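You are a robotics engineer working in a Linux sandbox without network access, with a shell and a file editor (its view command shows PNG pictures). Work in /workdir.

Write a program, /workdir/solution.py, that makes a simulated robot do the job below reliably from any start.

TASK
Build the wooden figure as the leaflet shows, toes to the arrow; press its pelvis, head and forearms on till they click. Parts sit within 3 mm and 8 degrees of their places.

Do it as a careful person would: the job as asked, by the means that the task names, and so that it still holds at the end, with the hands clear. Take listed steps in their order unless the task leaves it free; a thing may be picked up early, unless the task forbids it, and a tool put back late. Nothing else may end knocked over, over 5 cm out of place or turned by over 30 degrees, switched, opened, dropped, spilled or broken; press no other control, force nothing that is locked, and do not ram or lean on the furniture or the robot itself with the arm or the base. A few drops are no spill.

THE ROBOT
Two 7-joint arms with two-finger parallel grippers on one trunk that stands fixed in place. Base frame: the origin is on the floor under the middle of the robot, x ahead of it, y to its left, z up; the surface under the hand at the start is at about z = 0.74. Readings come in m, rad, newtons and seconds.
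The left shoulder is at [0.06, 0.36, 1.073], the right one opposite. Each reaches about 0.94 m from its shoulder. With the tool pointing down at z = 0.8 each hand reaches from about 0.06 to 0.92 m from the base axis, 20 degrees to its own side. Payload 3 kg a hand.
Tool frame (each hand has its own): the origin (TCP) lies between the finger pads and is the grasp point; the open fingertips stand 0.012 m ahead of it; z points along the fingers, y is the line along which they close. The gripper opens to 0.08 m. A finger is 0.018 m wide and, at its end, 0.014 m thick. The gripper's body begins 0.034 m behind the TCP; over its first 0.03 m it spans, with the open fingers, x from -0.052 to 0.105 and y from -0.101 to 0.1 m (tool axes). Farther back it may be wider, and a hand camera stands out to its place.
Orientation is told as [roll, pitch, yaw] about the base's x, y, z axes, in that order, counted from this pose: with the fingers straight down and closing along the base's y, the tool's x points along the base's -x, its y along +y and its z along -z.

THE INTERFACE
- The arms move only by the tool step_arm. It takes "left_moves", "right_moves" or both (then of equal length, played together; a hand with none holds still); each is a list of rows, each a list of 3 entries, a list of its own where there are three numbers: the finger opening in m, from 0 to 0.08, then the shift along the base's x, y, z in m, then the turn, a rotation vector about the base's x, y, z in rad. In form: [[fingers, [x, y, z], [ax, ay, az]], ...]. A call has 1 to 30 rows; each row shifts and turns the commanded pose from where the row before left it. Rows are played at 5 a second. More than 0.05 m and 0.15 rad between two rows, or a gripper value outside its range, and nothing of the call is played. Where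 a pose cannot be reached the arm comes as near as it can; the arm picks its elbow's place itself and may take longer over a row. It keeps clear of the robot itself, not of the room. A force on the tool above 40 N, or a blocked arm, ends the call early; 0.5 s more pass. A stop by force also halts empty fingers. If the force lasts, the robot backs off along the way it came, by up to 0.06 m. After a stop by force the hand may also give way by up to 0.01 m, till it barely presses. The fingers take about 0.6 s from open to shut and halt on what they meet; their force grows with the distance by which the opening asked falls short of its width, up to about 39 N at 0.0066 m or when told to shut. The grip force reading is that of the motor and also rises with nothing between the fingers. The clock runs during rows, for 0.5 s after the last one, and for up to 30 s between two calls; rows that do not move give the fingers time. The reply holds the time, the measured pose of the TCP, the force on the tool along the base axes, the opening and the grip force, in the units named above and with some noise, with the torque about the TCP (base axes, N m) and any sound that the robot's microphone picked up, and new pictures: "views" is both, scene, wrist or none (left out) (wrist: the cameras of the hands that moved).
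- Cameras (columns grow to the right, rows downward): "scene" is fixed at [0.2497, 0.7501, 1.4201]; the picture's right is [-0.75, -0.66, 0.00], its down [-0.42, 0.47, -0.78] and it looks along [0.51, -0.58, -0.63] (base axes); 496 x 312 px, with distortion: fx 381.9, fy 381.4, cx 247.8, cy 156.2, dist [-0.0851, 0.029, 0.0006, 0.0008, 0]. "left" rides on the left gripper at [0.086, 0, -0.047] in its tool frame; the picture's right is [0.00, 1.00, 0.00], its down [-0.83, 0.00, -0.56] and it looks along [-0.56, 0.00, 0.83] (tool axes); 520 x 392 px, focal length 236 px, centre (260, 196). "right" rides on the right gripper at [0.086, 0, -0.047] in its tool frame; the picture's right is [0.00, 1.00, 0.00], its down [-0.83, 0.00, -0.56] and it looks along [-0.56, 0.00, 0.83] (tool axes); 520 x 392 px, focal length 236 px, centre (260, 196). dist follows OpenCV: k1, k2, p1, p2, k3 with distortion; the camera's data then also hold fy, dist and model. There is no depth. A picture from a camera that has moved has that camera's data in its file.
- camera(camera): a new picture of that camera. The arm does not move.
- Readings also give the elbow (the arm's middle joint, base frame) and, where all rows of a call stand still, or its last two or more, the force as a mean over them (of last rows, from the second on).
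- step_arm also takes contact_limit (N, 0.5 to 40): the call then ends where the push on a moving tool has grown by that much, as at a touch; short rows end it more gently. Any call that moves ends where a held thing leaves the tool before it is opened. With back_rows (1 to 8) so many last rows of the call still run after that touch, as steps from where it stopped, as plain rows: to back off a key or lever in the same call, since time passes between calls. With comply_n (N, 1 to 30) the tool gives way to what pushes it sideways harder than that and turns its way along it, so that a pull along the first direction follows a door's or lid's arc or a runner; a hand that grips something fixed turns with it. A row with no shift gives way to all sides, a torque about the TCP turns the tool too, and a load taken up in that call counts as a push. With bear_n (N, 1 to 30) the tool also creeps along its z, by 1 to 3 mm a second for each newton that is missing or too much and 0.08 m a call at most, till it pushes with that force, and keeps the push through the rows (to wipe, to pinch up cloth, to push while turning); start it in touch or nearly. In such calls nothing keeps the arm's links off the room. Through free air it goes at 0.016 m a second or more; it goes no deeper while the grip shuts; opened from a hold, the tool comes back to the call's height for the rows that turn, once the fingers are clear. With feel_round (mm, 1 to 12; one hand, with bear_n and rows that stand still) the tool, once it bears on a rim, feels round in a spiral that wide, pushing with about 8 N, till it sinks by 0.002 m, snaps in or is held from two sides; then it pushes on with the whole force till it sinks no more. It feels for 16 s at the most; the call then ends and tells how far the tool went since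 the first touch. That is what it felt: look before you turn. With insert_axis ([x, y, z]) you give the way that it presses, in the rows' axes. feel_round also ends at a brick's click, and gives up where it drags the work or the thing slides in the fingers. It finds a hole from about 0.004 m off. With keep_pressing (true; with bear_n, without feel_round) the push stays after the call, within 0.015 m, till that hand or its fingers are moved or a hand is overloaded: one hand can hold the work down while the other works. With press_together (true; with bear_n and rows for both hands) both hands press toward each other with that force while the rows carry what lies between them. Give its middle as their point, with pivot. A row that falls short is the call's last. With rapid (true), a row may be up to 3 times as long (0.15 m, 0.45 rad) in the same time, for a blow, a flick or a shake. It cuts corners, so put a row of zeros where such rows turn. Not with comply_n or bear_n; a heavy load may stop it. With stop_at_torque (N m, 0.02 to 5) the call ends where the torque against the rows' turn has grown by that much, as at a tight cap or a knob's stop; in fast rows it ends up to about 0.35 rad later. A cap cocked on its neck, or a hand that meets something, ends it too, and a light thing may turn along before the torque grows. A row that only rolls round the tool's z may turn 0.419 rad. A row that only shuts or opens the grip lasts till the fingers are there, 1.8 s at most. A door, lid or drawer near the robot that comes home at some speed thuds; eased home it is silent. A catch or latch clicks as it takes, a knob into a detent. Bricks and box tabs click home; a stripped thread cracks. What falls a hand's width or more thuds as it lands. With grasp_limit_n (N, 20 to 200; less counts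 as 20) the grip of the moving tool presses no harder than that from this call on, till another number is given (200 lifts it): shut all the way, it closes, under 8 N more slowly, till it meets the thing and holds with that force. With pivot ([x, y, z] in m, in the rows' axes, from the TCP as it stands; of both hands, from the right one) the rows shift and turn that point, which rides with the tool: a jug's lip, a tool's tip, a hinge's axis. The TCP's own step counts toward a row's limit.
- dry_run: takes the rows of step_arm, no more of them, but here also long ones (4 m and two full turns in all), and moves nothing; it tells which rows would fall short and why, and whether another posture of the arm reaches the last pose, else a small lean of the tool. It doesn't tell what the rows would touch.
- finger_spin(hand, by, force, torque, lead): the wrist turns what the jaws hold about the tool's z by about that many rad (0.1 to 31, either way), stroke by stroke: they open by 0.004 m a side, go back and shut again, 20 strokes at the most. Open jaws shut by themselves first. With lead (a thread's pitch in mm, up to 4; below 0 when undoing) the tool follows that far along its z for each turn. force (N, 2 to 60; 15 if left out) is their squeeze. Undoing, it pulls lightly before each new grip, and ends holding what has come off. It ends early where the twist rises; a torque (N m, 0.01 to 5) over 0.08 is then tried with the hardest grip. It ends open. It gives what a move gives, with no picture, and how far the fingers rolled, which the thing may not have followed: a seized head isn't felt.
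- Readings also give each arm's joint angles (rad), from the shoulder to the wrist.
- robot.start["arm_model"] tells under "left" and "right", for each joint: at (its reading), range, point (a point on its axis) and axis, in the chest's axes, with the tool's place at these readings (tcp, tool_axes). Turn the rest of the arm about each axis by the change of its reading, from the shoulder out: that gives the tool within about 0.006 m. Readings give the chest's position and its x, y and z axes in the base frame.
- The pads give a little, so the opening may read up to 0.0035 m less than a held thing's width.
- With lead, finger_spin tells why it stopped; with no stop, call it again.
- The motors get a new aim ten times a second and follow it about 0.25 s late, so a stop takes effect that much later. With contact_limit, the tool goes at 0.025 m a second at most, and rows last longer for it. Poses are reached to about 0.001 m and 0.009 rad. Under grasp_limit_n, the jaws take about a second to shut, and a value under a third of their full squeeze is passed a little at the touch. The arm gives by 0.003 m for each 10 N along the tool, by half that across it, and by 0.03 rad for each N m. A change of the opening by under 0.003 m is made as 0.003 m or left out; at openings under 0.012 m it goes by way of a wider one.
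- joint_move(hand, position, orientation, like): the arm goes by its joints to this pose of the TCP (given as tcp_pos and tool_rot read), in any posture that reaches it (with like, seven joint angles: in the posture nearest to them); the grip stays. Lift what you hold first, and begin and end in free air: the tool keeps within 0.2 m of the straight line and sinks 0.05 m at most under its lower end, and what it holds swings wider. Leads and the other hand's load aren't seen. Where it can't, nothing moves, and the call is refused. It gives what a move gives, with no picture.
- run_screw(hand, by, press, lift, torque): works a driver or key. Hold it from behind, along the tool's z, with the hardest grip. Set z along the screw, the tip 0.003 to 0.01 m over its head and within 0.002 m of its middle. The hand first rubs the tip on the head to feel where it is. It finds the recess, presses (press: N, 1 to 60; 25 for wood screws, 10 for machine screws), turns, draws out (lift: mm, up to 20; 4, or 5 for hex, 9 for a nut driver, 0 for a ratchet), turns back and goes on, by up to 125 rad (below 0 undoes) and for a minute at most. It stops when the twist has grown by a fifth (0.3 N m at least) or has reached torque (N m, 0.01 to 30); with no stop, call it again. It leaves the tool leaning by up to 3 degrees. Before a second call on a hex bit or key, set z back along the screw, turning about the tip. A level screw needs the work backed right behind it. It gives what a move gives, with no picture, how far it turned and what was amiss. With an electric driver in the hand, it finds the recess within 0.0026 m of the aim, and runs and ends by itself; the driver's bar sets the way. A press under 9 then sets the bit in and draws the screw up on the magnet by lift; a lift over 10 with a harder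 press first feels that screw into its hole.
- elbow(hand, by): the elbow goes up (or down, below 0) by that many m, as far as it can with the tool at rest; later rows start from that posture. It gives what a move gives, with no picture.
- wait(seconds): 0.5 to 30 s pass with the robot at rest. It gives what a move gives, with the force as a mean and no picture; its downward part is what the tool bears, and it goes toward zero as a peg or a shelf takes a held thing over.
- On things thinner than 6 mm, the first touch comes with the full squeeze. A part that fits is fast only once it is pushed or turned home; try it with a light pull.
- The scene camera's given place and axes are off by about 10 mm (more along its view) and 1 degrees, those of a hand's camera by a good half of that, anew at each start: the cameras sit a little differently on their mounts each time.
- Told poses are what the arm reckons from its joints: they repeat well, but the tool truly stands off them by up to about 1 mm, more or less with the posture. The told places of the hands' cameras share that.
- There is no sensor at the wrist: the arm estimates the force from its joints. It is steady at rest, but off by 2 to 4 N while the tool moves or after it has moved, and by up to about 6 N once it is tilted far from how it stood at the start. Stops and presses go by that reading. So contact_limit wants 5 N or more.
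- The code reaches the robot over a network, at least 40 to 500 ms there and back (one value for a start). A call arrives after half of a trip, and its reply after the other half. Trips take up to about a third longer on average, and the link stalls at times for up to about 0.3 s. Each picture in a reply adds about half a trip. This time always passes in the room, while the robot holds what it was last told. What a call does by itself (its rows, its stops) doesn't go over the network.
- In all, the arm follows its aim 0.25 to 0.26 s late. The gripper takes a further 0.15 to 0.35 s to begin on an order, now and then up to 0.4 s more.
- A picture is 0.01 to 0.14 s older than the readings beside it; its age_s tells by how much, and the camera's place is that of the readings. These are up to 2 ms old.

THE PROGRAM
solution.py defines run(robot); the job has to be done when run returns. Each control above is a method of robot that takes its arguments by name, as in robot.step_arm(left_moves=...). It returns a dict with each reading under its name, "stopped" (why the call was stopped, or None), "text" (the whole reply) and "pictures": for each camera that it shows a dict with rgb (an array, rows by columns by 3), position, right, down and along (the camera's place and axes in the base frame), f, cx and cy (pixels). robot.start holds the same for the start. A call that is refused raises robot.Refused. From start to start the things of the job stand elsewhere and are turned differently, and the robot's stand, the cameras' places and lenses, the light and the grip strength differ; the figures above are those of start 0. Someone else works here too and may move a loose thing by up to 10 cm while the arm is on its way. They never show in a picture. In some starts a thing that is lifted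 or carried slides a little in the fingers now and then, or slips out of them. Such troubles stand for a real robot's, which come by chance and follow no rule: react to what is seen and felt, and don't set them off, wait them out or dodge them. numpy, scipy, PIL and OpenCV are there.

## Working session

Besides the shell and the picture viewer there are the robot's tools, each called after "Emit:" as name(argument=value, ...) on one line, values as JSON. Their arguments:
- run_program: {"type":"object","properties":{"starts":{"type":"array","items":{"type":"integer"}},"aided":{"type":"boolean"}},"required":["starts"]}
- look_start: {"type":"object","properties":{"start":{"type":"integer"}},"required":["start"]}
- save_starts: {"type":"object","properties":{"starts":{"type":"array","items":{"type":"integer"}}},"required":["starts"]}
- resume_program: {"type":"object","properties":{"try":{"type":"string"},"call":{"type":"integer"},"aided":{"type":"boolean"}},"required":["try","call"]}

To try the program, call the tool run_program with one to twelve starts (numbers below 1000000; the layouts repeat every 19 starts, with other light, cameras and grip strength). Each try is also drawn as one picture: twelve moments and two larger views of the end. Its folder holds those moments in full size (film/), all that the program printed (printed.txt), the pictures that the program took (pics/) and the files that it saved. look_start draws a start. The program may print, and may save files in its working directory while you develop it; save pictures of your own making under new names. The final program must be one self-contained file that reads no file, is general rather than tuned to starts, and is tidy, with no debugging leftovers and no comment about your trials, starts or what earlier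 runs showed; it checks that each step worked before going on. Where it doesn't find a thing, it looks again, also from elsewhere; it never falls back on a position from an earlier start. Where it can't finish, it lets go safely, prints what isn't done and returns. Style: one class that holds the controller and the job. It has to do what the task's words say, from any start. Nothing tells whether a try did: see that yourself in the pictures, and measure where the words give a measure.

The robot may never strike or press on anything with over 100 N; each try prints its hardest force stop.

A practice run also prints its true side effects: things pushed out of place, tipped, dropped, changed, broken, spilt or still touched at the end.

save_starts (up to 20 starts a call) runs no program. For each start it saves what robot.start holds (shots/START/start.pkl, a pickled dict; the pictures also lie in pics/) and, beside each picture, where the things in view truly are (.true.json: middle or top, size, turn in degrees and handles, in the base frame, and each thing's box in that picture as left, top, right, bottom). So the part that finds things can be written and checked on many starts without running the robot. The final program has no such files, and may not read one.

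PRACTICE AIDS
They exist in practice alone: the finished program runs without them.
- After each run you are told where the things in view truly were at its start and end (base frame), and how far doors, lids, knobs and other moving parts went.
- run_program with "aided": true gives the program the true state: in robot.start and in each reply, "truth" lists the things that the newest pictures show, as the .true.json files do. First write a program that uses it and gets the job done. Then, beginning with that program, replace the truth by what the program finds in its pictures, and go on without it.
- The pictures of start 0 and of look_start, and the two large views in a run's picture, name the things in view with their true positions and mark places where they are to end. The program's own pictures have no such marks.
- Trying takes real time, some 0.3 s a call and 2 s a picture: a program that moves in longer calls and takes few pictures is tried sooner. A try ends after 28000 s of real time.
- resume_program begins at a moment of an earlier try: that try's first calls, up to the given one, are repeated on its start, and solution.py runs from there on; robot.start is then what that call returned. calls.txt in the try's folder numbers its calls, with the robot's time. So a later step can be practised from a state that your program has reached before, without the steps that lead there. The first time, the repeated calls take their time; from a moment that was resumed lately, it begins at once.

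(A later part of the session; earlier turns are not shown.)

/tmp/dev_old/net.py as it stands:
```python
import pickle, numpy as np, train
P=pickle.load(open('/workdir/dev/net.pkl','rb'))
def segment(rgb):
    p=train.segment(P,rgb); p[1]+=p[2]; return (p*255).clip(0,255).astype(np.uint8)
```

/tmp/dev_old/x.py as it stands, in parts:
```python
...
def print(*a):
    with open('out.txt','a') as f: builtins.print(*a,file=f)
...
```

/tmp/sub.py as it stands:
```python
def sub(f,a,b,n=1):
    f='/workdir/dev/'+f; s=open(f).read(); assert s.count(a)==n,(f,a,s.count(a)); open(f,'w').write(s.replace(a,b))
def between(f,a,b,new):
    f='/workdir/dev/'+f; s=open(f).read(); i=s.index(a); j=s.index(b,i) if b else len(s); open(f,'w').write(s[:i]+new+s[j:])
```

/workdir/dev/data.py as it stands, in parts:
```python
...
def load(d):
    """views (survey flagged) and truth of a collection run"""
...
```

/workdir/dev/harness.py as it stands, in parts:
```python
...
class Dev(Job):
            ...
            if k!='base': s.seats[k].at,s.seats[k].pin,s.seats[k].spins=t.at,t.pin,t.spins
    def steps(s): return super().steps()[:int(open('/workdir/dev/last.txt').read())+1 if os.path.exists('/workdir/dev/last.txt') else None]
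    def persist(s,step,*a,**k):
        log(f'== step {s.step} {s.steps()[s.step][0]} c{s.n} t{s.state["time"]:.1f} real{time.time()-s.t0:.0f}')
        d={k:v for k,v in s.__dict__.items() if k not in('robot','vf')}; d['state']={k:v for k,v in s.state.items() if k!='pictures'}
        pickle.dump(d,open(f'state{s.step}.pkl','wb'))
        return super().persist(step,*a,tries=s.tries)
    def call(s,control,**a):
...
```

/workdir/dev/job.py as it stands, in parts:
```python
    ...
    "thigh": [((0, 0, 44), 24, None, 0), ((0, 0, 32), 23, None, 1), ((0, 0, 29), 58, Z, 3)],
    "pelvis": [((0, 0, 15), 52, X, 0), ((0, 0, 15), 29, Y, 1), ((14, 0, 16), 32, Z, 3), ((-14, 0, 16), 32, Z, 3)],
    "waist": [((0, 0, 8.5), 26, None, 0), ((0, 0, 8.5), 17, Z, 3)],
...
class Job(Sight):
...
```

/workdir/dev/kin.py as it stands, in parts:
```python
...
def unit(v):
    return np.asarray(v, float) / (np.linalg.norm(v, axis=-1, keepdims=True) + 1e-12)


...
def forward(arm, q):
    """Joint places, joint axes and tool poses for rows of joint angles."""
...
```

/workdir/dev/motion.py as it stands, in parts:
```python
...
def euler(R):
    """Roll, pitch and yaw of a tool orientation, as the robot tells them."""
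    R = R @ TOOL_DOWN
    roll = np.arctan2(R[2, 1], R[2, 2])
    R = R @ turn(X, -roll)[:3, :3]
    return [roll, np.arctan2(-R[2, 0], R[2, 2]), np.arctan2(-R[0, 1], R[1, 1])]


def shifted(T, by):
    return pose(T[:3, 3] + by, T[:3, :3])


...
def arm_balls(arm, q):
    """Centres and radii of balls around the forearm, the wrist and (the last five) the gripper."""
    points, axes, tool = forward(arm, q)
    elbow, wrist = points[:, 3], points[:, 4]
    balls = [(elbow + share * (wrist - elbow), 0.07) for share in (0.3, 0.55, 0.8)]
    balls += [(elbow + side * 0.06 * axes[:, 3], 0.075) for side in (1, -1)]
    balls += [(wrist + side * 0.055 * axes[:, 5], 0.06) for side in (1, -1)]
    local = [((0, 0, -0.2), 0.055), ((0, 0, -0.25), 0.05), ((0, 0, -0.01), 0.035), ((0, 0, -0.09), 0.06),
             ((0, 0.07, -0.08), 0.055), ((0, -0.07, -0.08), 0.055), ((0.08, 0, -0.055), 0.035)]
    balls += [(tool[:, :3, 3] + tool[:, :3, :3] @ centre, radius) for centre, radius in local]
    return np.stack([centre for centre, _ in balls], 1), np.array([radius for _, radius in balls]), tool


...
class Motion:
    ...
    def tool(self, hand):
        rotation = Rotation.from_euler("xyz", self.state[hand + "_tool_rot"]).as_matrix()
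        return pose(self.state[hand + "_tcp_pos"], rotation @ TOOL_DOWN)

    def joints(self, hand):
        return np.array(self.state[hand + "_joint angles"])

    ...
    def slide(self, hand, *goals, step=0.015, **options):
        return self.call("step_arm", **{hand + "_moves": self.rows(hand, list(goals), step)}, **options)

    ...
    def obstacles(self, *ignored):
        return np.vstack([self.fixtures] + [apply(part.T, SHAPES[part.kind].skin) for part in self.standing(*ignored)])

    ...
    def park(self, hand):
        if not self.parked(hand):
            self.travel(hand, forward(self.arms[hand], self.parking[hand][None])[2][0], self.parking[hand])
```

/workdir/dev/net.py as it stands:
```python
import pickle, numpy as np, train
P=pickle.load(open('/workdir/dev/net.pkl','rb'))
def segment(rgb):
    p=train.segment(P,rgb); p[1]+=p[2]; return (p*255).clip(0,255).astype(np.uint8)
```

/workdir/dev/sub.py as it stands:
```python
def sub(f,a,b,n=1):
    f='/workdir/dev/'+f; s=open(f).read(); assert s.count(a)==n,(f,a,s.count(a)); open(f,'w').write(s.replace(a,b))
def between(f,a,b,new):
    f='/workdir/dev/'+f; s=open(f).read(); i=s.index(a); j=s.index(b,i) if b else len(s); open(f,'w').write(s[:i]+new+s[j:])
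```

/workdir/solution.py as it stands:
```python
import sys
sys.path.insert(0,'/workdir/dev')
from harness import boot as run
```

Emit:
resume_program(try="019_start60", call=388, aided=true)

```text
start 60: the program ran to its end; ended at 883 s after 0 calls; force stops 0; side effects: none; picture: runs/020_start60/film.png
truly, at the start (base frame, m): figure base middle [0.535, 0.093, 0.832], turned 96.0 degrees; figure foot middle [0.385, 0.021, 0.747], turned 13.0 degrees; figure shin middle [0.602, 0.3, 0.777], turned -13.0 degrees; knee ball middle [0.366, 0.199, 0.747], turned -178.0 degrees; figure thigh middle [0.389, 0.095, 0.769], turned -68.0 degrees; figure foot middle [0.552, 0.523, 0.747], turned 137.0 degrees; figure shin middle [0.409, 0.17, 0.769], turned 70.0 degrees; knee ball middle [0.547, 0.218, 0.747], turned -18.0 degrees; figure thigh middle [0.448, 0.26, 0.769], turned 89.0 degrees; waist ball middle [0.337, -0.177, 0.748], turned -86.0 degrees; figure chest middle [0.748, -0.175, 0.77], turned -74.0 degrees; figure neck middle [0.67, -0.069, 0.746], turned 110.0 degrees; upper arm middle [0.306, 0.104, 0.77], turned 124.0 degrees; upper arm middle [0.39, -0.04, 0.77], turned 105.0 degrees; figure pelvis middle [0.571, -0.038, 0.75], turned -106.0 degrees; figure head middle [0.653, -0.377, 0.753], turned -104.0 degrees
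truly, at the end (base frame, m): figure base middle [0.597, -0.001, 0.832], turned -90.0 degrees; figure foot middle [0.585, -0.014, 0.769], turned -90.0 degrees; figure shin middle [0.597, 0.013, 0.806], turned -47.0 degrees; knee ball middle [0.597, -0.015, 0.842], turned -148.0 degrees; figure thigh middle [0.597, -0.015, 0.878], turned -44.0 degrees; figure foot middle [0.585, 0.014, 0.769], turned -92.0 degrees; figure shin middle [0.597, -0.015, 0.806], turned 126.0 degrees; knee ball middle [0.597, 0.013, 0.842], turned -33.0 degrees; figure thigh middle [0.597, 0.014, 0.878], turned 130.0 degrees; waist ball middle [0.597, -0.001, 0.948], turned 6.0 degrees; figure chest middle [0.597, 0.0, 0.986], turned -86.0 degrees; figure neck middle [0.67, -0.069, 0.746], turned 110.0 degrees; upper arm middle [0.306, 0.104, 0.77], turned 124.0 degrees; upper arm middle [0.39, -0.04, 0.77], turned 105.0 degrees; figure pelvis middle [0.597, -0.001, 0.971], turned 91.0 degrees; figure head middle [0.653, -0.377, 0.753], turned -104.0 degrees
failed AttributeError("Can't get local object 'run.<locals>.<lambda>'")
```

```bash
cd /workdir/dev; python3 - <<'E'
from sub import *
sub('harness.py',"""    if os.path.exists('/workdir/dev/last.txt'):
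        last=int(open('/workdir/dev/last.txt').read()); st=d.steps; d.steps=lambda:st()[:last+1]
""","")
sub('harness.py',"    def persist(s,step,*a,**k):\n","""    def steps(s): return super().steps()[:int(open('/workdir/dev/last.txt').read())+1 if os.path.exists('/workdir/dev/last.txt') else None]
    def persist(s,step,*a,**k):
""")
E
cat resume.txt last.txt; tail -8 harness.py
```

```text
019_start60 17
17
def run(robot,cls=Dev):
    first,saved=0,None
    if os.path.exists('/workdir/dev/resume.txt'):
        r,first=open('/workdir/dev/resume.txt').read().split(); first=int(first); saved=pickle.load(open(f'/workdir/runs/{r}/state{first}.pkl','rb'))
    d=cls(robot,saved)
    try: d.build(first); builtins.print('done',d.n,d.nv,d.state['time'])
    except Exception as e: log(traceback.format_exc()[-900:]); builtins.print('failed',repr(e))
def boot(robot): run(robot,Boot)
```

Emit:
resume_program(try="019_start60", call=388, aided=true)

```text
start 60: the program ran to its end; ended at 926 s after 20 calls; force stops 0; side effects: none; picture: runs/021_start60/film.png
truly, at the start (base frame, m): figure base middle [0.535, 0.093, 0.832], turned 96.0 degrees; figure foot middle [0.385, 0.021, 0.747], turned 13.0 degrees; figure shin middle [0.602, 0.3, 0.777], turned -13.0 degrees; knee ball middle [0.366, 0.199, 0.747], turned -178.0 degrees; figure thigh middle [0.389, 0.095, 0.769], turned -68.0 degrees; figure foot middle [0.552, 0.523, 0.747], turned 137.0 degrees; figure shin middle [0.409, 0.17, 0.769], turned 70.0 degrees; knee ball middle [0.547, 0.218, 0.747], turned -18.0 degrees; figure thigh middle [0.448, 0.26, 0.769], turned 89.0 degrees; waist ball middle [0.337, -0.177, 0.748], turned -86.0 degrees; figure chest middle [0.748, -0.175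, 0.77], turned -74.0 degrees; figure neck middle [0.67, -0.069, 0.746], turned 110.0 degrees; upper arm middle [0.306, 0.104, 0.77], turned 124.0 degrees; upper arm middle [0.39, -0.04, 0.77], turned 105.0 degrees; figure pelvis middle [0.571, -0.038, 0.75], turned -106.0 degrees; figure head middle [0.653, -0.377, 0.753], turned -104.0 degrees
truly, at the end (base frame, m): figure base middle [0.597, 0.0, 0.832], turned -90.0 degrees; figure foot middle [0.585, -0.014, 0.769], turned -89.0 degrees; figure shin middle [0.597, 0.014, 0.806], turned -47.0 degrees; knee ball middle [0.597, -0.014, 0.842], turned -148.0 degrees; figure thigh middle [0.597, -0.014, 0.878], turned -43.0 degrees; figure foot middle [0.584, 0.014, 0.769], turned -92.0 degrees; figure shin middle [0.597, -0.014, 0.806], turned 126.0 degrees; knee ball middle [0.597, 0.014, 0.842], turned -32.0 degrees; figure thigh middle [0.597, 0.014, 0.878], turned 131.0 degrees; waist ball middle [0.597, 0.0, 0.948], turned 4.0 degrees; figure chest middle [0.597, 0.0, 0.986], turned -94.0 degrees; figure neck middle [0.598, -0.001, 1.014], turned 89.0 degrees; upper arm middle [0.306, 0.104, 0.77], turned 124.0 degrees; upper arm middle [0.39, -0.04, 0.77], turned 105.0 degrees; figure pelvis middle [0.597, 0.0, 0.971], turned 90.0 degrees; figure head middle [0.653, -0.377, 0.753], turned -104.0 degrees
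done 408 8 926.0
```

```bash
cd /workdir/dev; export OPENBLAS_NUM_THREADS=1; grep -n "leant\|refused" ../runs/021_start60/out.txt | cut -c1-200; cat > /tmp/j.py <<'E'
import sys; sys.path.insert(0,'/workdir/dev')
from job import *
import pickle
np.set_printoptions(precision=2,suppress=True,linewidth=200)
def loadall(f):
    f=open(f,'rb'); out=[]
    while True:
        try: out.append(pickle.load(f))
        except EOFError: return out
J=loadall('/workdir/runs/021_start60/joints.pkl'); d=pickle.load(open('/workdir/runs/019_start60/state17.pkl','rb'))
j=Job.__new__(Job); j.__dict__.update(d); P=j.obstacles(); tree=cKDTree(P)
for r in J[:10]:
    q=r['q']['right']; c,rad,_=arm_balls(j.arms['right'],q[None]); dd=tree.query(c[0])[0]-rad
    print(r['n'],r['control'],q,r['tool']['right'][:3,3],(1000*dd).round(0)[:9])
q=J[5]['q']['right']; pts,ax,T=forward(j.arms['right'],q[None]); print(pts[0],ax[0],T[0])
E
python3 /tmp/j.py
```

```text
4:   c394 step_arm lim=7 None ['the right forearm leant on something, up to 33 N'] r F[-0.2 -2.9 -1.3] p[673.3 -69.3 763.7]
5:   c395 step_arm lim=None stopped in row 1 (right hand): the arm was blocked ['the right forearm leant on something, up to 32 N', 'heard: pop'] r F[ 0.4 -2.1 -1. ] p[670.9 -70.3 758.6]
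6:   c396 step_arm lim=None None ['the right forearm leant on something, up to 5 N', 'heard: snap'] r F[-0.7 -0.8  0.8] p[670.2 -70.  803.7]
389 joint_move [ 0.22  0.3   0.04  1.58  0.01  1.37 -0.43] [ 0.67 -0.2   1.09] [408. 343. 294. 479. 495. 257. 308. 271. 320.]
390 joint_move [ 0.3   1.02 -0.01  1.12  0.17  1.45  0.32] [ 0.69 -0.13  0.81] [186. 112.  72. 267. 282.  53. 140. 146. 171.]
391 step_arm [ 0.3   1.02 -0.01  1.13  0.17  1.45  0.31] [ 0.69 -0.13  0.81] [186. 112.  72. 267. 282.  52. 140. 146. 171.]
392 step_arm [0.36 1.15 0.02 0.89 0.18 1.54 0.4 ] [ 0.7  -0.07  0.81] [150.  70.  31. 242. 238.  41. 108. 128. 140.]
393 step_arm [0.36 1.12 0.02 0.98 0.18 1.47 0.4 ] [ 0.69 -0.07  0.79] [152.  69.  23. 247. 247.  28.  99. 121. 138.]
394 step_arm [0.37 1.1  0.03 1.09 0.2  1.37 0.38] [ 0.67 -0.07  0.76] [153.  67.  15. 250. 251.  11.  92. 110. 133.]
395 step_arm [0.37 1.11 0.02 1.1  0.19 1.36 0.39] [ 0.67 -0.07  0.76] [153.  67.  14. 250. 251.   9.  92. 108. 131.]
396 step_arm [0.37 1.02 0.03 1.15 0.19 1.41 0.4 ] [ 0.67 -0.07  0.8 ] [171.  84.  24. 269. 280.  13.  86. 103. 132.]
397 joint_move [ 0.21  0.14 -0.06  1.68  0.3   1.59  0.62] [ 0.6  -0.22  1.15] [469. 411. 368. 527. 541. 344. 376. 331. 384.]
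398 joint_move [0.33 0.4  0.05 1.35 0.32 1.72 0.77] [ 0.6  -0.07  1.13] [379. 323. 285. 451. 466. 280. 284. 252. 306.]
[[ 0.06 -0.36  1.07]
 [ 0.06 -0.36  1.07]
 [ 0.32 -0.26  1.22]
 [ 0.36 -0.24  1.14]
 [ 0.69 -0.11  0.99]
 [ 0.69 -0.11  0.99]
 [ 0.72 -0.07  0.85]] [[ 0.    0.    1.  ]
 [-0.36  0.93  0.  ]
 [ 0.83  0.32  0.45]
 [-0.37  0.93  0.02]
 [ 0.75  0.31 -0.58]
 [-0.26  0.95  0.18]
 [-0.45  0.05 -0.89]] [[-0.89  0.08 -0.45  0.67]
 [ 0.07  1.    0.05 -0.07]
 [ 0.45  0.01 -0.89  0.76]
 [ 0.    0.    0.    1.  ]]
```

```bash
cd /workdir; ls runs/019_start60/film runs/019_start58/film | tr '\n' ' '; grep "^c[0-9]* grip\|^== step" runs/019_start60/out.txt | cut -c1-75 | sed -n '1,9p;24,30p'; python3 -c "
import cv2,glob,numpy as np
f=sorted(glob.glob('runs/019_start60/film/*'))
ims=[cv2.imread(f[i]) for i in (2,5,8,9)]
print(ims[0].shape)
cv2.imwrite('v/a.png',np.vstack([np.hstack(ims[:2]),np.hstack(ims[2:])]))"
```

```text
runs/019_start58/film: 00_0s.png 01_38s.png 02_81s.png 03_122s.png 04_154s.png 05_227s.png 06_288s.png 07_402s.png 08_503s.png 09_691s.png 10_812s.png 11_908s.png  runs/019_start60/film: 00_0s.png 01_39s.png 02_94s.png 03_140s.png 04_199s.png 05_282s.png 06_355s.png 07_494s.png 08_686s.png 09_847s.png 10_992s.png 11_1145s.png == step 0 stand the base in reach c35 t60.3 real35
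c35 grip pelvis right at[631.8 -54.9 757.6] tilt2 w52+16 cost3.3
c49 grip base left at[535.1  92.4 739. ] tilt0 w32+16 cost0.1
== step 1 put the left foot on c64 t141.6 real72
c64 grip foot left at[543.6 513.1 739.3] tilt0 w18+16 cost0.7
== step 2 turn the left foot to the arrow c83 t181.6 real98
== step 3 put the right foot on c101 t227.8 real115
c101 grip foot left at[382.6  32.8 739.8] tilt15 w18+16 cost1.6
== step 4 turn the right foot to the arrow c120 t269.6 real138
== step 12 turn the right foot to the arrow c259 t600.8 real332
== step 13 put the pelvis on c265 t618.2 real340
c265 grip pelvis right at[ 800.6 -356.2  760.2] tilt0 w52+16 cost0.4
c329 grip pelvis left at[457.7 118.7 758. ] tilt1 w52+16 cost0.6
== step 14 press the pelvis home c350 t797.6 real453
== step 15 put the waist on c350 t797.6 real453
c350 grip waist left at[ 336.  -177.5  740. ] tilt0 w26+16 cost1.4
(400, 640, 3)
```

View /workdir/v/a.png

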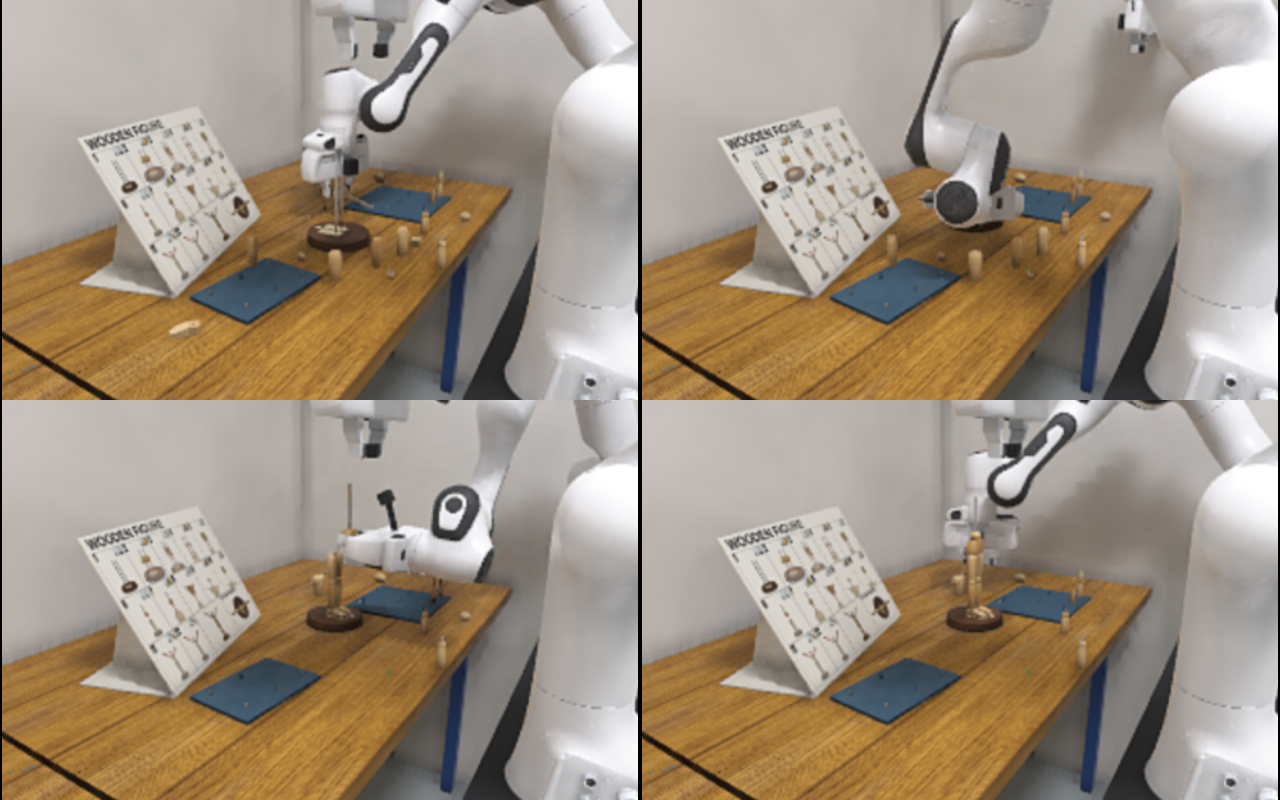

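```bash
cd /workdir; python3 -c "
import cv2,glob,numpy as np
f=sorted(glob.glob('runs/019_start58/film/*')); g=sorted(glob.glob('runs/019_start60/film/*'))
ims=[cv2.resize(cv2.imread(x),None,fx=0.7,fy=0.7) for x in (f[6],f[7],f[8],g[3],g[6],g[7])]
cv2.imwrite('v/a.png',np.vstack([np.hstack(ims[:3]),np.hstack(ims[3:])]))"; python3 - <<'E'
import pickle,numpy as np
np.set_printoptions(precision=3,suppress=True,linewidth=200)
s=pickle.load(open('/workdir/scenes/3.pkl','rb'))['start']
for h in ('left','right'):
    m=s['arm_model'][h]; print(h,np.array(m['at']),np.array(m['range']).T,np.array(m['axis']).T,sep='\n')
E
```

```text
left
[ 0.06  -0.134  0.061  2.397  0.01   0.879  0.113]
[[-2.862 -1.728 -2.862  0.105 -2.862 -0.576 -3.648]
 [ 2.862  1.728  2.862  3.037  2.862  3.124  2.077]]
[[ 0.     0.06   0.133  0.12  -0.765  0.114  0.   ]
 [ 0.     0.998 -0.008  0.993  0.087  0.994 -0.   ]
 [-1.     0.    -0.991  0.008  0.638  0.     1.   ]]
right
[ 0.328  0.065  0.088  2.171 -0.007  0.906  0.421]
[[-2.862 -1.728 -2.862  0.105 -2.862 -0.576 -3.648]
 [ 2.862  1.728  2.862  3.037  2.862  3.124  2.077]]
[[ 0.    -0.322  0.061 -0.404  0.719 -0.408  0.   ]
 [ 0.     0.947  0.021  0.915  0.321  0.913  0.   ]
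 [ 1.     0.     0.998  0.006 -0.617  0.    -1.   ]]
```

View /workdir/v/a.png

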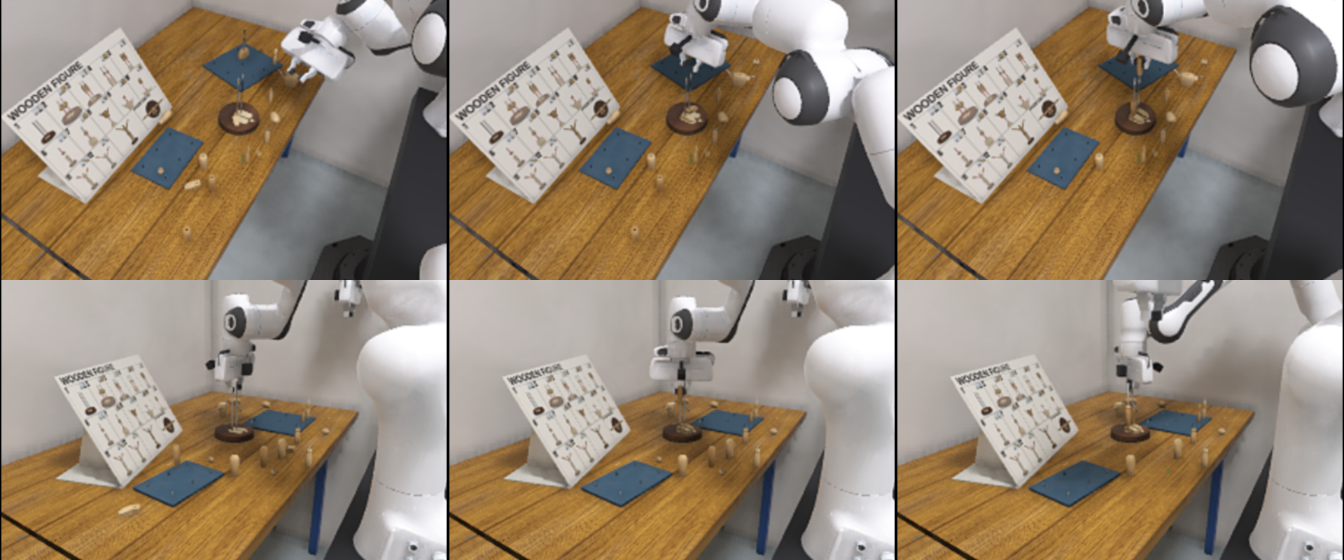

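```bash
cd /workdir/dev; export OPENBLAS_NUM_THREADS=1; rm -f resume.txt last.txt; python3 - <<'E'
from sub import *
between('motion.py',"    balls = [(elbow + share","    local = [((0, 0, -0.2)",'''    along, inward = arm["axes"][0, 2] * axes[:, 4], arm["axes"][0, 2] * axes[:, 5]
    forearm = [(0, -0.005, 0.058), (0, 0.04, 0.06), (0, 0.085, 0.06), (0.06, 0.08, 0.055), (0.12, 0.06, 0.06), (0.18, 0.035, 0.065),
               (0.24, 0.005, 0.066), (0.31, 0, 0.068)]
    balls = [(wrist - back * along + aside * inward, radius) for back, aside, radius in forearm]
    balls += [(elbow + side * 0.06 * axes[:, 3], 0.075) for side in (1, -1)]
''')
sub('job.py','''    "pelvis": [((0, 0, 15), 52, X, 0), ((0, 0, 15), 29, Y, 1), ((14, 0, 16), 32, Z, 3), ((-14, 0, 16), 32, Z, 3)],''',
'''    "pelvis": [((0, 0, 15), 52, X, 0), ((0, 0, 15), 29, Y, 1), ((10, 0, 16), 32, Z, 3), ((-10, 0, 16), 32, Z, 3),
               ((0, 0, 112), 5, X, 4), ((0, 0, 112), 5, Y, 4)],''')
E
python3 /tmp/j.py | head -8; sed -n '/step 13/,/step 14/p' ../runs/019_start60/out.txt | cut -c1-150 | grep -v "over seat" | head -60
```

```text
389 joint_move [ 0.22  0.3   0.04  1.58  0.01  1.37 -0.43] [ 0.67 -0.2   1.09] [284. 263. 247. 283. 321. 364. 416. 471. 479.]
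390 joint_move [ 0.3   1.02 -0.01  1.12  0.17  1.45  0.32] [ 0.69 -0.13  0.81] [ 99.  63.  38.  32.  60. 109. 170. 229. 267.]
391 step_arm [ 0.3   1.02 -0.01  1.13  0.17  1.45  0.31] [ 0.69 -0.13  0.81] [ 99.  62.  37.  32.  60. 109. 169. 228. 267.]
392 step_arm [0.36 1.15 0.02 0.89 0.18 1.54 0.4 ] [ 0.7  -0.07  0.81] [ 73.  46.  32.  16.  30.  75. 134. 196. 242.]
393 step_arm [0.36 1.12 0.02 0.98 0.18 1.47 0.4 ] [ 0.69 -0.07  0.79] [ 62.  34.  16.   0.  20.  70. 132. 195. 247.]
394 step_arm [0.37 1.1  0.03 1.09 0.2  1.37 0.38] [ 0.67 -0.07  0.76] [ 52.  19.  -3. -25.   5.  61. 125. 190. 250.]
395 step_arm [0.37 1.11 0.02 1.1  0.19 1.36 0.39] [ 0.67 -0.07  0.76] [ 52.  18.  -5. -29.   2.  59. 124. 188. 250.]
396 step_arm [0.37 1.02 0.03 1.15 0.19 1.41 0.4 ] [ 0.67 -0.07  0.8 ] [ 48.  18.   5.   6.  38.  89. 151. 215. 269.]
== step 13 put the pelvis on c265 t618.2 real340
c265 grip pelvis right at[ 800.6 -356.2  760.2] tilt0 w52+16 cost0.4
   v107 see pelvis d[-2.9  2.1 -1.9] sh0.92/353 err[-1.4 -0.1  1.7] tilt95/96 yaw-135/-135
   v108 grip pelvis d[0.1 0.6 0.8] a[ 0.3  0.2 -0.1] sh0.68/164 err[-1.9  0.7  1.2] tilt95/96 yaw-135/-135
   v109 grip pelvis d[ 1.3 -0.1  0.3] a[ 0.3  1.4 -0. ] sh0.66/152 err[-3.7  0.2  1.8] tilt1/1 yaw90/97
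   v110 grip pelvis d[1.  0.1 0.1] a[0.2 0.1 0. ] sh0.59/149 err[-2.1 -0.3  1.9] tilt0/1 yaw90/97
   v110 carrier base d[ 0.3 -0.6  0.4] a[-0.   0.   0.3] sh0.62/92 err[ 1.6 -1.4 -1. ] tilt0/0 yaw-90/-90
   v111 grip pelvis d[ 0.8 -0.1  0.1] a[ 0.2  0.3 -0.1] sh0.75/152 err[-1.7  0.1  1.8] tilt0/1 yaw90/97
   v111 carrier base d[-1.2  0.1  0.1] a[-0.   0.   0.7] sh0.64/25 err[ 0.4 -1.2 -0.9] tilt0/0 yaw-89/-90
   c280 step_arm lim=9 stopped in row 8 (right hand): the force on the to [] r F[-1.5  2.8 -0.9] p[593.   -2.  938.9]
   v112 grip pelvis d[ 1.2 -0.1  0.2] a[0.1 0.1 0. ] sh0.66/135 err[-2.4 -0.8  1.9] tilt0/1 yaw91/98
   v113 grip pelvis d[0.8 0.1 0.2] a[0.3 1.3 0.1] sh0.69/151 err[-3.2 -0.7  2. ] tilt1/1 yaw90/97
   v114 grip pelvis d[1.1 0.  0.1] a[ 0.2  0.3 -0.1] sh0.63/150 err[-2.  -0.4  2. ] tilt0/1 yaw90/97
   v115 grip pelvis d[0.9 0.  0.1] a[ 0.2  0.3 -0. ] sh0.68/151 err[-2.3 -0.2  1.9] tilt0/1 yaw91/98
   v115 carrier base d[ 0.3 -0.   0.4] a[-0.   0.   0.2] sh0.45/20 err[ 0.8 -1.2 -0.4] tilt0/0 yaw-89/-90
   c287 step_arm lim=9 stopped in row 9 (right hand): the force on the to [] r F[-1.5  2.4  0.5] p[593.1  -1.5 939.2]
   v116 grip pelvis d[0.9 0.1 0.1] a[0.1 0.1 0.1] sh0.64/134 err[-2.  -0.4  1.8] tilt0/1 yaw91/98
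   v117 grip pelvis d[ 1.1 -0.1  0.3] a[0.3 1.5 0. ] sh0.69/151 err[-3.  -0.   2.2] tilt1/1 yaw90/97
   v118 grip pelvis d[1.1 0.1 0.1] a[ 0.2  0.2 -0. ] sh0.61/150 err[-2.4 -0.3  1.9] tilt0/1 yaw90/97
   v119 grip pelvis d[ 0.8 -0.   0.1] a[0.2 0.5 0.1] sh0.68/152 err[-1.9 -0.3  1.7] tilt0/1 yaw91/97
   v119 carrier base d[-0.6  0.2  0.2] a[-0.1  0.   0.7] sh0.62/21 err[ 0.2 -0.9 -0.2] tilt0/0 yaw-88/-90
   c294 step_arm lim=9 stopped in row 9 (right hand): the force on the to [] r F[-4.1  2.6  1.4] p[592.7  -3.3 939. ]
   v120 grip pelvis d[1.4 0.1 0.2] a[0.2 0.1 0.1] sh0.72/134 err[-2.5 -0.6  2.1] tilt0/1 yaw92/99
   v121 grip pelvis d[ 1.3 -0.   0.3] a[0.3 1.4 0. ] sh0.68/151 err[-3.6 -0.6  2.7] tilt1/1 yaw90/97
   v122 grip pelvis d[ 1.  -0.   0.1] a[0.2 0.2 0.1] sh0.59/149 err[-2.2  0.1  2.2] tilt0/1 yaw90/97
   v123 grip pelvis d[1.1 0.  0.2] a[0.2 0.4 0.1] sh0.63/152 err[-2.5 -0.5  1.6] tilt0/1 yaw92/98
   v123 carrier base d[ 0.2 -0.1  0.2] a[-0.   0.   0.1] sh0.74/19 err[ 0.5 -0.9  0. ] tilt0/0 yaw-88/-90
   c301 step_arm lim=9 stopped in row 9 (right hand): the force on the to [] r F[-2.1  4.4 -0.1] p[593.3   0.2 939.3]
   v124 grip pelvis d[1.1 0.  0.1] a[0.1 0.1 0.1] sh0.70/134 err[-1.9 -0.7  2.1] tilt0/1 yaw92/99
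   v125 grip pelvis d[ 1.2 -0.   0.2] a[0.3 1.1 0. ] sh0.67/151 err[-2.9 -0.3  1.8] tilt1/1 yaw90/97
   v126 grip pelvis d[ 1.1 -0.2  0.1] a[ 0.2  0.1 -0.1] sh0.62/149 err[-2.1 -0.6  2.2] tilt0/1 yaw90/97
   v127 grip pelvis d[ 1.1 -0.   0.2] a[0.2 0.4 0. ] sh0.67/152 err[-2.6 -0.2  2.1] tilt0/1 yaw92/99
   v127 carrier base d[-0.7  0.   0.1] a[-0.   0.  -0.4] sh0.64/22 err[-0.2 -0.8  0.1] tilt0/0 yaw-89/-90
   c308 step_arm lim=9 stopped in row 9 (right hand): the force on the to [] r F[-1.9  2.2 -0.7] p[594.3  -1.1 939.3]
   v128 grip pelvis d[0.9 0.1 0.1] a[0.1 0.1 0.1] sh0.65/140 err[-2.1 -0.2  1.9] tilt0/1 yaw92/98
   v129 grip pelvis d[ 1.3 -0.2  0.3] a[ 0.3  1.4 -0. ] sh0.70/152 err[-2.6  0.2  2.5] tilt1/1 yaw90/97
   v130 grip pelvis d[ 1.  -0.   0.1] a[0.2 0.1 0. ] sh0.61/149 err[-1.5 -0.1  1.6] tilt1/1 yaw90/96
   v131 grip pelvis d[0.9 0.1 0.1] a[0.2 0.5 0.1] sh0.73/150 err[-2.2 -0.   2. ] tilt1/1 yaw92/98
   v131 carrier base d[ 0.  -0.1  0.1] a[-0.   0.  -0.5] sh0.68/22 err[-0.2 -0.9  0.2] tilt0/0 yaw-89/-90
   c315 step_arm lim=9 stopped in row 10 (right hand): the force on the t [] r F[-2.1  1.1 -0.4] p[591.5  -0.9 938.6]
   v132 grip pelvis d[1.1 0.  0.2] a[0.1 0.2 0.1] sh0.69/134 err[-1.8 -0.8  1.5] tilt0/1 yaw91/98
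   v133 grip pelvis d[1.  0.  0.3] a[0.3 1.4 0. ] sh0.70/151 err[-3.  -0.2  1.9] tilt1/1 yaw90/97
   v134 grip pelvis d[1.  0.1 0.1] a[0.1 0.1 0. ] sh0.59/149 err[-1.8 -0.6  1.2] tilt1/1 yaw90/97
!! STUCK the pelvis doesn't go on its pin @ thread
   c321 step_arm lim=20 None [] r F[-1.7  2.1 -1.8] p[592.7   0.3 964.2]
   v135 grip pelvis d[ 0.  -0.2  0.3] a[ 0.3  0.3 -0.1] sh0.64/163 err[-1.5 -1.2  1.1] tilt96/97 yaw-90/-91
   c326 step_arm lim=6 stopped in row 5 (right hand): the force on the to [] r F[-2.7 -1.3  0.5] p[444.5 119.8 761.9]
   v136 grip pelvis d[-0.  -0.2 -0. ] a[ 0.3  0.8 -0. ] sh0.70/162 err[-1.4 -0.3  1.2] tilt96/97 yaw-90/-91
   put pelvis at[457.7 118.7 758. ] z0.14 sh0.95/175
c329 grip pelvis left at[457.7 118.7 758. ] tilt1 w52+16 cost0.6
   v139 see pelvis d[ 2.9  0.6 -3.7] sh0.96/372 err[-0.5 -0.3  1.5] tilt96/96 yaw-91/-91
   v140 grip pelvis d[ 0.2 -0.8  1.5] a[-0.   0.3 -0.2] sh0.62/167 err[-1.  -0.2  0.8] tilt96/96 yaw-91/-91
   v141 grip pelvis d[-0.4 -0.2 -0.1] a[-0.2 -0.3 -0.1] sh0.59/153 err[-0.9  0.6  1.1] tilt1/1 yaw91/91
   v142 grip pelvis d[-0.7 -0.1 -0.2] a[ 0.1 -0.7  0.1] sh0.39/155 err[-0.2  1.1  0.1] tilt1/1 yaw91/91
   v142 carrier base d[-0.5  1.2 -0.2] a[-0.   0.   0.1] sh0.59/44 err[-0.7  0.3  0. ] tilt0/0 yaw-89/-90
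   v143 grip pelvis d[-0.3  0.  -0.1] a[ 0.  -0.1  0.1] sh0.60/150 err[-0.8  0.7  0.7] tilt0/1 yaw91/91
   (ignored) of the figure is not where it was
   v143 carrier base d[ 0.5 -0.1 -0.4] a[-0.  -0.   0.3] sh0.56/18 err[-0.2  0.2 -0.4] tilt0/0 yaw-89/-90
   v144 grip pelvis d[-0.7 -0.1 -0.2] a[-0.  0. -0.] sh0.70/133 err[-0.7  1.1  0.6] tilt1/1 yaw92/91
   c347 step_arm lim=12 None [] l F[0.6 0.6 5.1] p[595.7  -0.3 924.9]
```

```bash
cd /workdir/dev; export OPENBLAS_NUM_THREADS=1; sed -n '3,10p' ../runs/019_start60/out.txt | cut -c1-150; python3 vw.py 019_start60 '[106,107,108,109,111,112,142,144]' 130
```

```text
== step 0 stand the base in reach c35 t60.3 real35
c35 grip pelvis right at[631.8 -54.9 757.6] tilt2 w52+16 cost3.3
   v17 see pelvis d[ 1.2 -0.2  0.8] sh0.96/349 err[ 1.1 -0.4  1.6] tilt96/96 yaw-105/-106
   v18 grip pelvis d[ 0.7 -0.2  1. ] a[ 0.1  0.2 -0. ] sh0.96/185 err[ 2.  -0.8  0.3] tilt96/96 yaw-106/-106
   put pelvis at[ 800.6 -356.2  760.2] z-0.14 sh0.98/170
c49 grip base left at[535.1  92.4 739. ] tilt0 w32+16 cost0.1
   v23 carrier base d[ 0.  -0.2  0.3] a[0.  0.2 0.3] sh0.97/723 err[ 0.4 -0.7 -0.7] tilt0/0 yaw96/96
   put base at[597.4  -0.4 739.9] z1.00 sh0.97/355
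```

View /workdir/v/a.png

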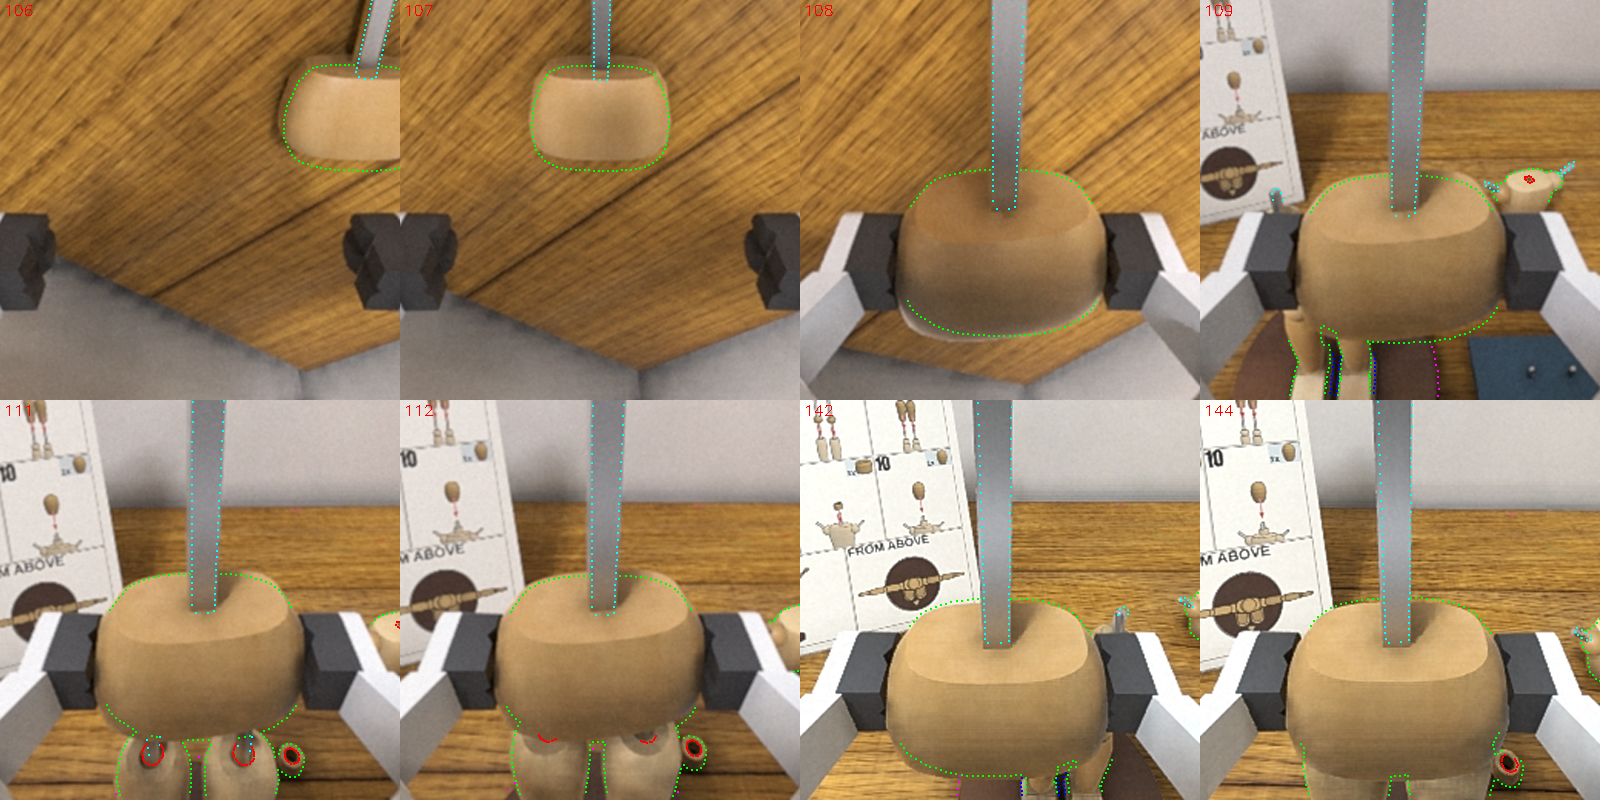

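```bash
cd /workdir/dev; cat > x3.py <<'E'
from job import *
np.set_printoptions(precision=3,suppress=True,linewidth=200)
def run(robot):
    m=Motion(robot); h='right'; arm=m.arms[h]; m.park('left')
    def go(q):
        T=forward(arm,np.array([q]))[2][0]
        try: r=m.call('joint_move',hand=h,position=list(T[:3,3]),orientation=euler(T[:3,:3]),like=list(q)); print('jm',np.array(q),m.joints(h),(m.tool(h)-T)[:3,3]*1000,r['stopped'])
        except robot.Refused as e: print('refused',np.array(q),str(e)[:300])
    home=[0.3,0.3,0,1.5,0,1.2,0]
    go(home); go([0.3,0.85,0,0.9,0,1.6,0])
    for k in range(8):
        r=m.slide(h,shifted(m.tool(h),0.004*unit([1,0.3,0]))); p=forward(arm,m.joints(h)[None])[0][0]
        print(m.joints(h),round(np.linalg.norm(p[4]-p[1]),4),[l[-70:] for l in r['text'].split('\n') if 'reach' in l])
    go(home); go([0.3,0.85,0,0.9,0,1.6,0])
    for q4 in (0.7,0.6,0.55,0.5):
        go([0.3,0.85,0,q4,0,1.6,0]); r=m.slide(h,shifted(m.tool(h),0.002*Y)); print('   ',m.joints(h),[l[-70:] for l in r['text'].split('\n') if 'reach' in l]); go(home)
E
cd ..; cp solution.py /tmp/sol_boot.py; sed -i 's/from harness import boot as run/from x3 import run/' solution.py
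```

```text
(no output)
```

Emit:
run_program(starts=[58], aided=true)

```text
start 58: the program ran to its end; ended at 40 s after 25 calls; force stops 0; side effects: none; picture: runs/022_start58/film.png
truly, at the start (base frame, m): figure base middle [0.707, -0.007, 0.832], turned 35.0 degrees; figure foot middle [0.653, 0.289, 0.747], turned 134.0 degrees; figure shin middle [0.577, 0.423, 0.769], turned -162.0 degrees; knee ball middle [0.545, 0.099, 0.747], turned 70.0 degrees; figure thigh middle [0.661, 0.219, 0.769], turned -121.0 degrees; figure foot middle [0.525, 0.405, 0.747], turned 173.0 degrees; figure shin middle [0.602, 0.267, 0.769], turned -85.0 degrees; knee ball middle [0.754, 0.299, 0.755], turned 138.0 degrees; figure thigh middle [0.874, 0.119, 0.75], turned -167.0 degrees; waist ball middle [0.576, -0.41, 0.748], turned -165.0 degrees; figure chest middle [0.586, -0.248, 0.77], turned -169.0 degrees; figure neck middle [0.765, -0.376, 0.754], turned -69.0 degrees; upper arm middle [0.547, 0.041, 0.77], turned 152.0 degrees; upper arm middle [0.614, -0.133, 0.77], turned 143.0 degrees; figure pelvis middle [0.885, -0.051, 0.75], turned 87.0 degrees; figure head middle [0.562, -0.056, 0.753], turned -140.0 degrees
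truly, at the end (base frame, m): figure base middle [0.707, -0.007, 0.832], turned 35.0 degrees; figure foot middle [0.653, 0.289, 0.747], turned 134.0 degrees; figure shin middle [0.577, 0.423, 0.769], turned -162.0 degrees; knee ball middle [0.545, 0.099, 0.747], turned 70.0 degrees; figure thigh middle [0.661, 0.219, 0.769], turned -121.0 degrees; figure foot middle [0.525, 0.405, 0.747], turned 173.0 degrees; figure shin middle [0.602, 0.267, 0.769], turned -85.0 degrees; knee ball middle [0.754, 0.299, 0.755], turned 138.0 degrees; figure thigh middle [0.874, 0.119, 0.75], turned -167.0 degrees; waist ball middle [0.576, -0.41, 0.748], turned -165.0 degrees; figure chest middle [0.586, -0.248, 0.77], turned -169.0 degrees; figure neck middle [0.765, -0.376, 0.754], turned -69.0 degrees; upper arm middle [0.547, 0.041, 0.77], turned 152.0 degrees; upper arm middle [0.614, -0.133, 0.77], turned 143.0 degrees; figure pelvis middle [0.885, -0.051, 0.75], turned 87.0 degrees; figure head middle [0.562, -0.056, 0.753], turned -140.0 degrees
jm [0.3 0.3 0.  1.5 0.  1.2 0. ] [ 0.278  0.302  0.028  1.499 -0.012  1.204  0.005] [-0.189  0.496 -0.868] None
jm [0.3  0.85 0.   0.9  0.   1.6  0.  ] [ 0.286  0.848  0.026  0.904 -0.019  1.599  0.007] [-0.49   0.291 -0.178] None
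[ 0.286  0.88   0.026  0.848 -0.019  1.621  0.007] 0.7065 []
[ 0.288  0.916  0.026  0.785 -0.021  1.649  0.005] 0.7104 []
[ 0.288  0.962  0.026  0.703 -0.021  1.686  0.005] 0.7145 []
[ 0.291  1.019  0.024  0.6   -0.021  1.73   0.005] 0.7178 []
[ 0.295  1.143  0.021  0.374 -0.019  1.827  0.002] 0.7186 []
[ 0.295  1.143  0.021  0.375 -0.019  1.827  0.002] 0.7187 ['can: row 1 (row 1: the arm is stretched; short by 0.006 m and 0.0 rad)']
[ 0.29   1.103  0.038  0.445 -0.033  1.791  0.005] 0.7194 []
[ 0.29   1.103  0.038  0.445 -0.033  1.791  0.005] 0.7194 ['n: row 1 (row 1: the arm is stretched; short by 0.006 m and 0.017 rad)']
jm [0.3 0.3 0.  1.5 0.  1.2 0. ] [ 0.262  0.3    0.044  1.501 -0.014  1.201  0.007] [ 0.111 -0.504 -0.168] None
jm [0.3  0.85 0.   0.9  0.   1.6  0.  ] [ 0.278  0.846  0.042  0.908 -0.024  1.593  0.01 ] [ 0.31   0.191 -0.078] None
jm [0.3  0.85 0.   0.7  0.   1.6  0.  ] [ 0.283  0.855  0.04   0.691 -0.031  1.604  0.01 ] [ 0.64  -0.031 -0.427] None
    [ 0.284  0.857  0.04   0.688 -0.031  1.606  0.012] []
jm [0.3 0.3 0.  1.5 0.  1.2 0. ] [ 0.26   0.3    0.049  1.497 -0.019  1.204  0.01 ] [-0.189 -0.204 -0.168] None
jm [0.3  0.85 0.   0.6  0.   1.6  0.  ] [ 0.284  0.833  0.044  0.634 -0.035  1.581  0.01 ] [ 0.098  0.609 -0.089] None
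    [ 0.286  0.845  0.044  0.611 -0.037  1.59   0.012] []
jm [0.3 0.3 0.  1.5 0.  1.2 0. ] [ 0.253  0.298  0.054  1.503 -0.016  1.199  0.01 ] [-0.189  0.096  0.232] None
jm [0.3  0.85 0.   0.55 0.   1.6  0.  ] [ 0.281  0.834  0.049  0.579 -0.035  1.588  0.009] [-0.566 -0.243  0.439] None
    [ 0.286  0.869  0.047  0.517 -0.037  1.614  0.012] []
jm [0.3 0.3 0.  1.5 0.  1.2 0. ] [ 0.29   0.3    0.012  1.499 -0.002  1.201  0.002] [0.111 0.096 0.332] None
jm [0.3  0.85 0.   0.5  0.   1.6  0.  ] [ 0.297  0.834  0.01   0.529 -0.01   1.588  0.002] [-0.082 -0.641 -0.148] None
    [ 0.298  0.853  0.01   0.492 -0.012  1.604  0.003] []
jm [0.3 0.3 0.  1.5 0.  1.2 0. ] [ 0.286  0.297  0.016  1.504 -0.003  1.197 -0.002] [-0.189 -0.504  0.532] None
```

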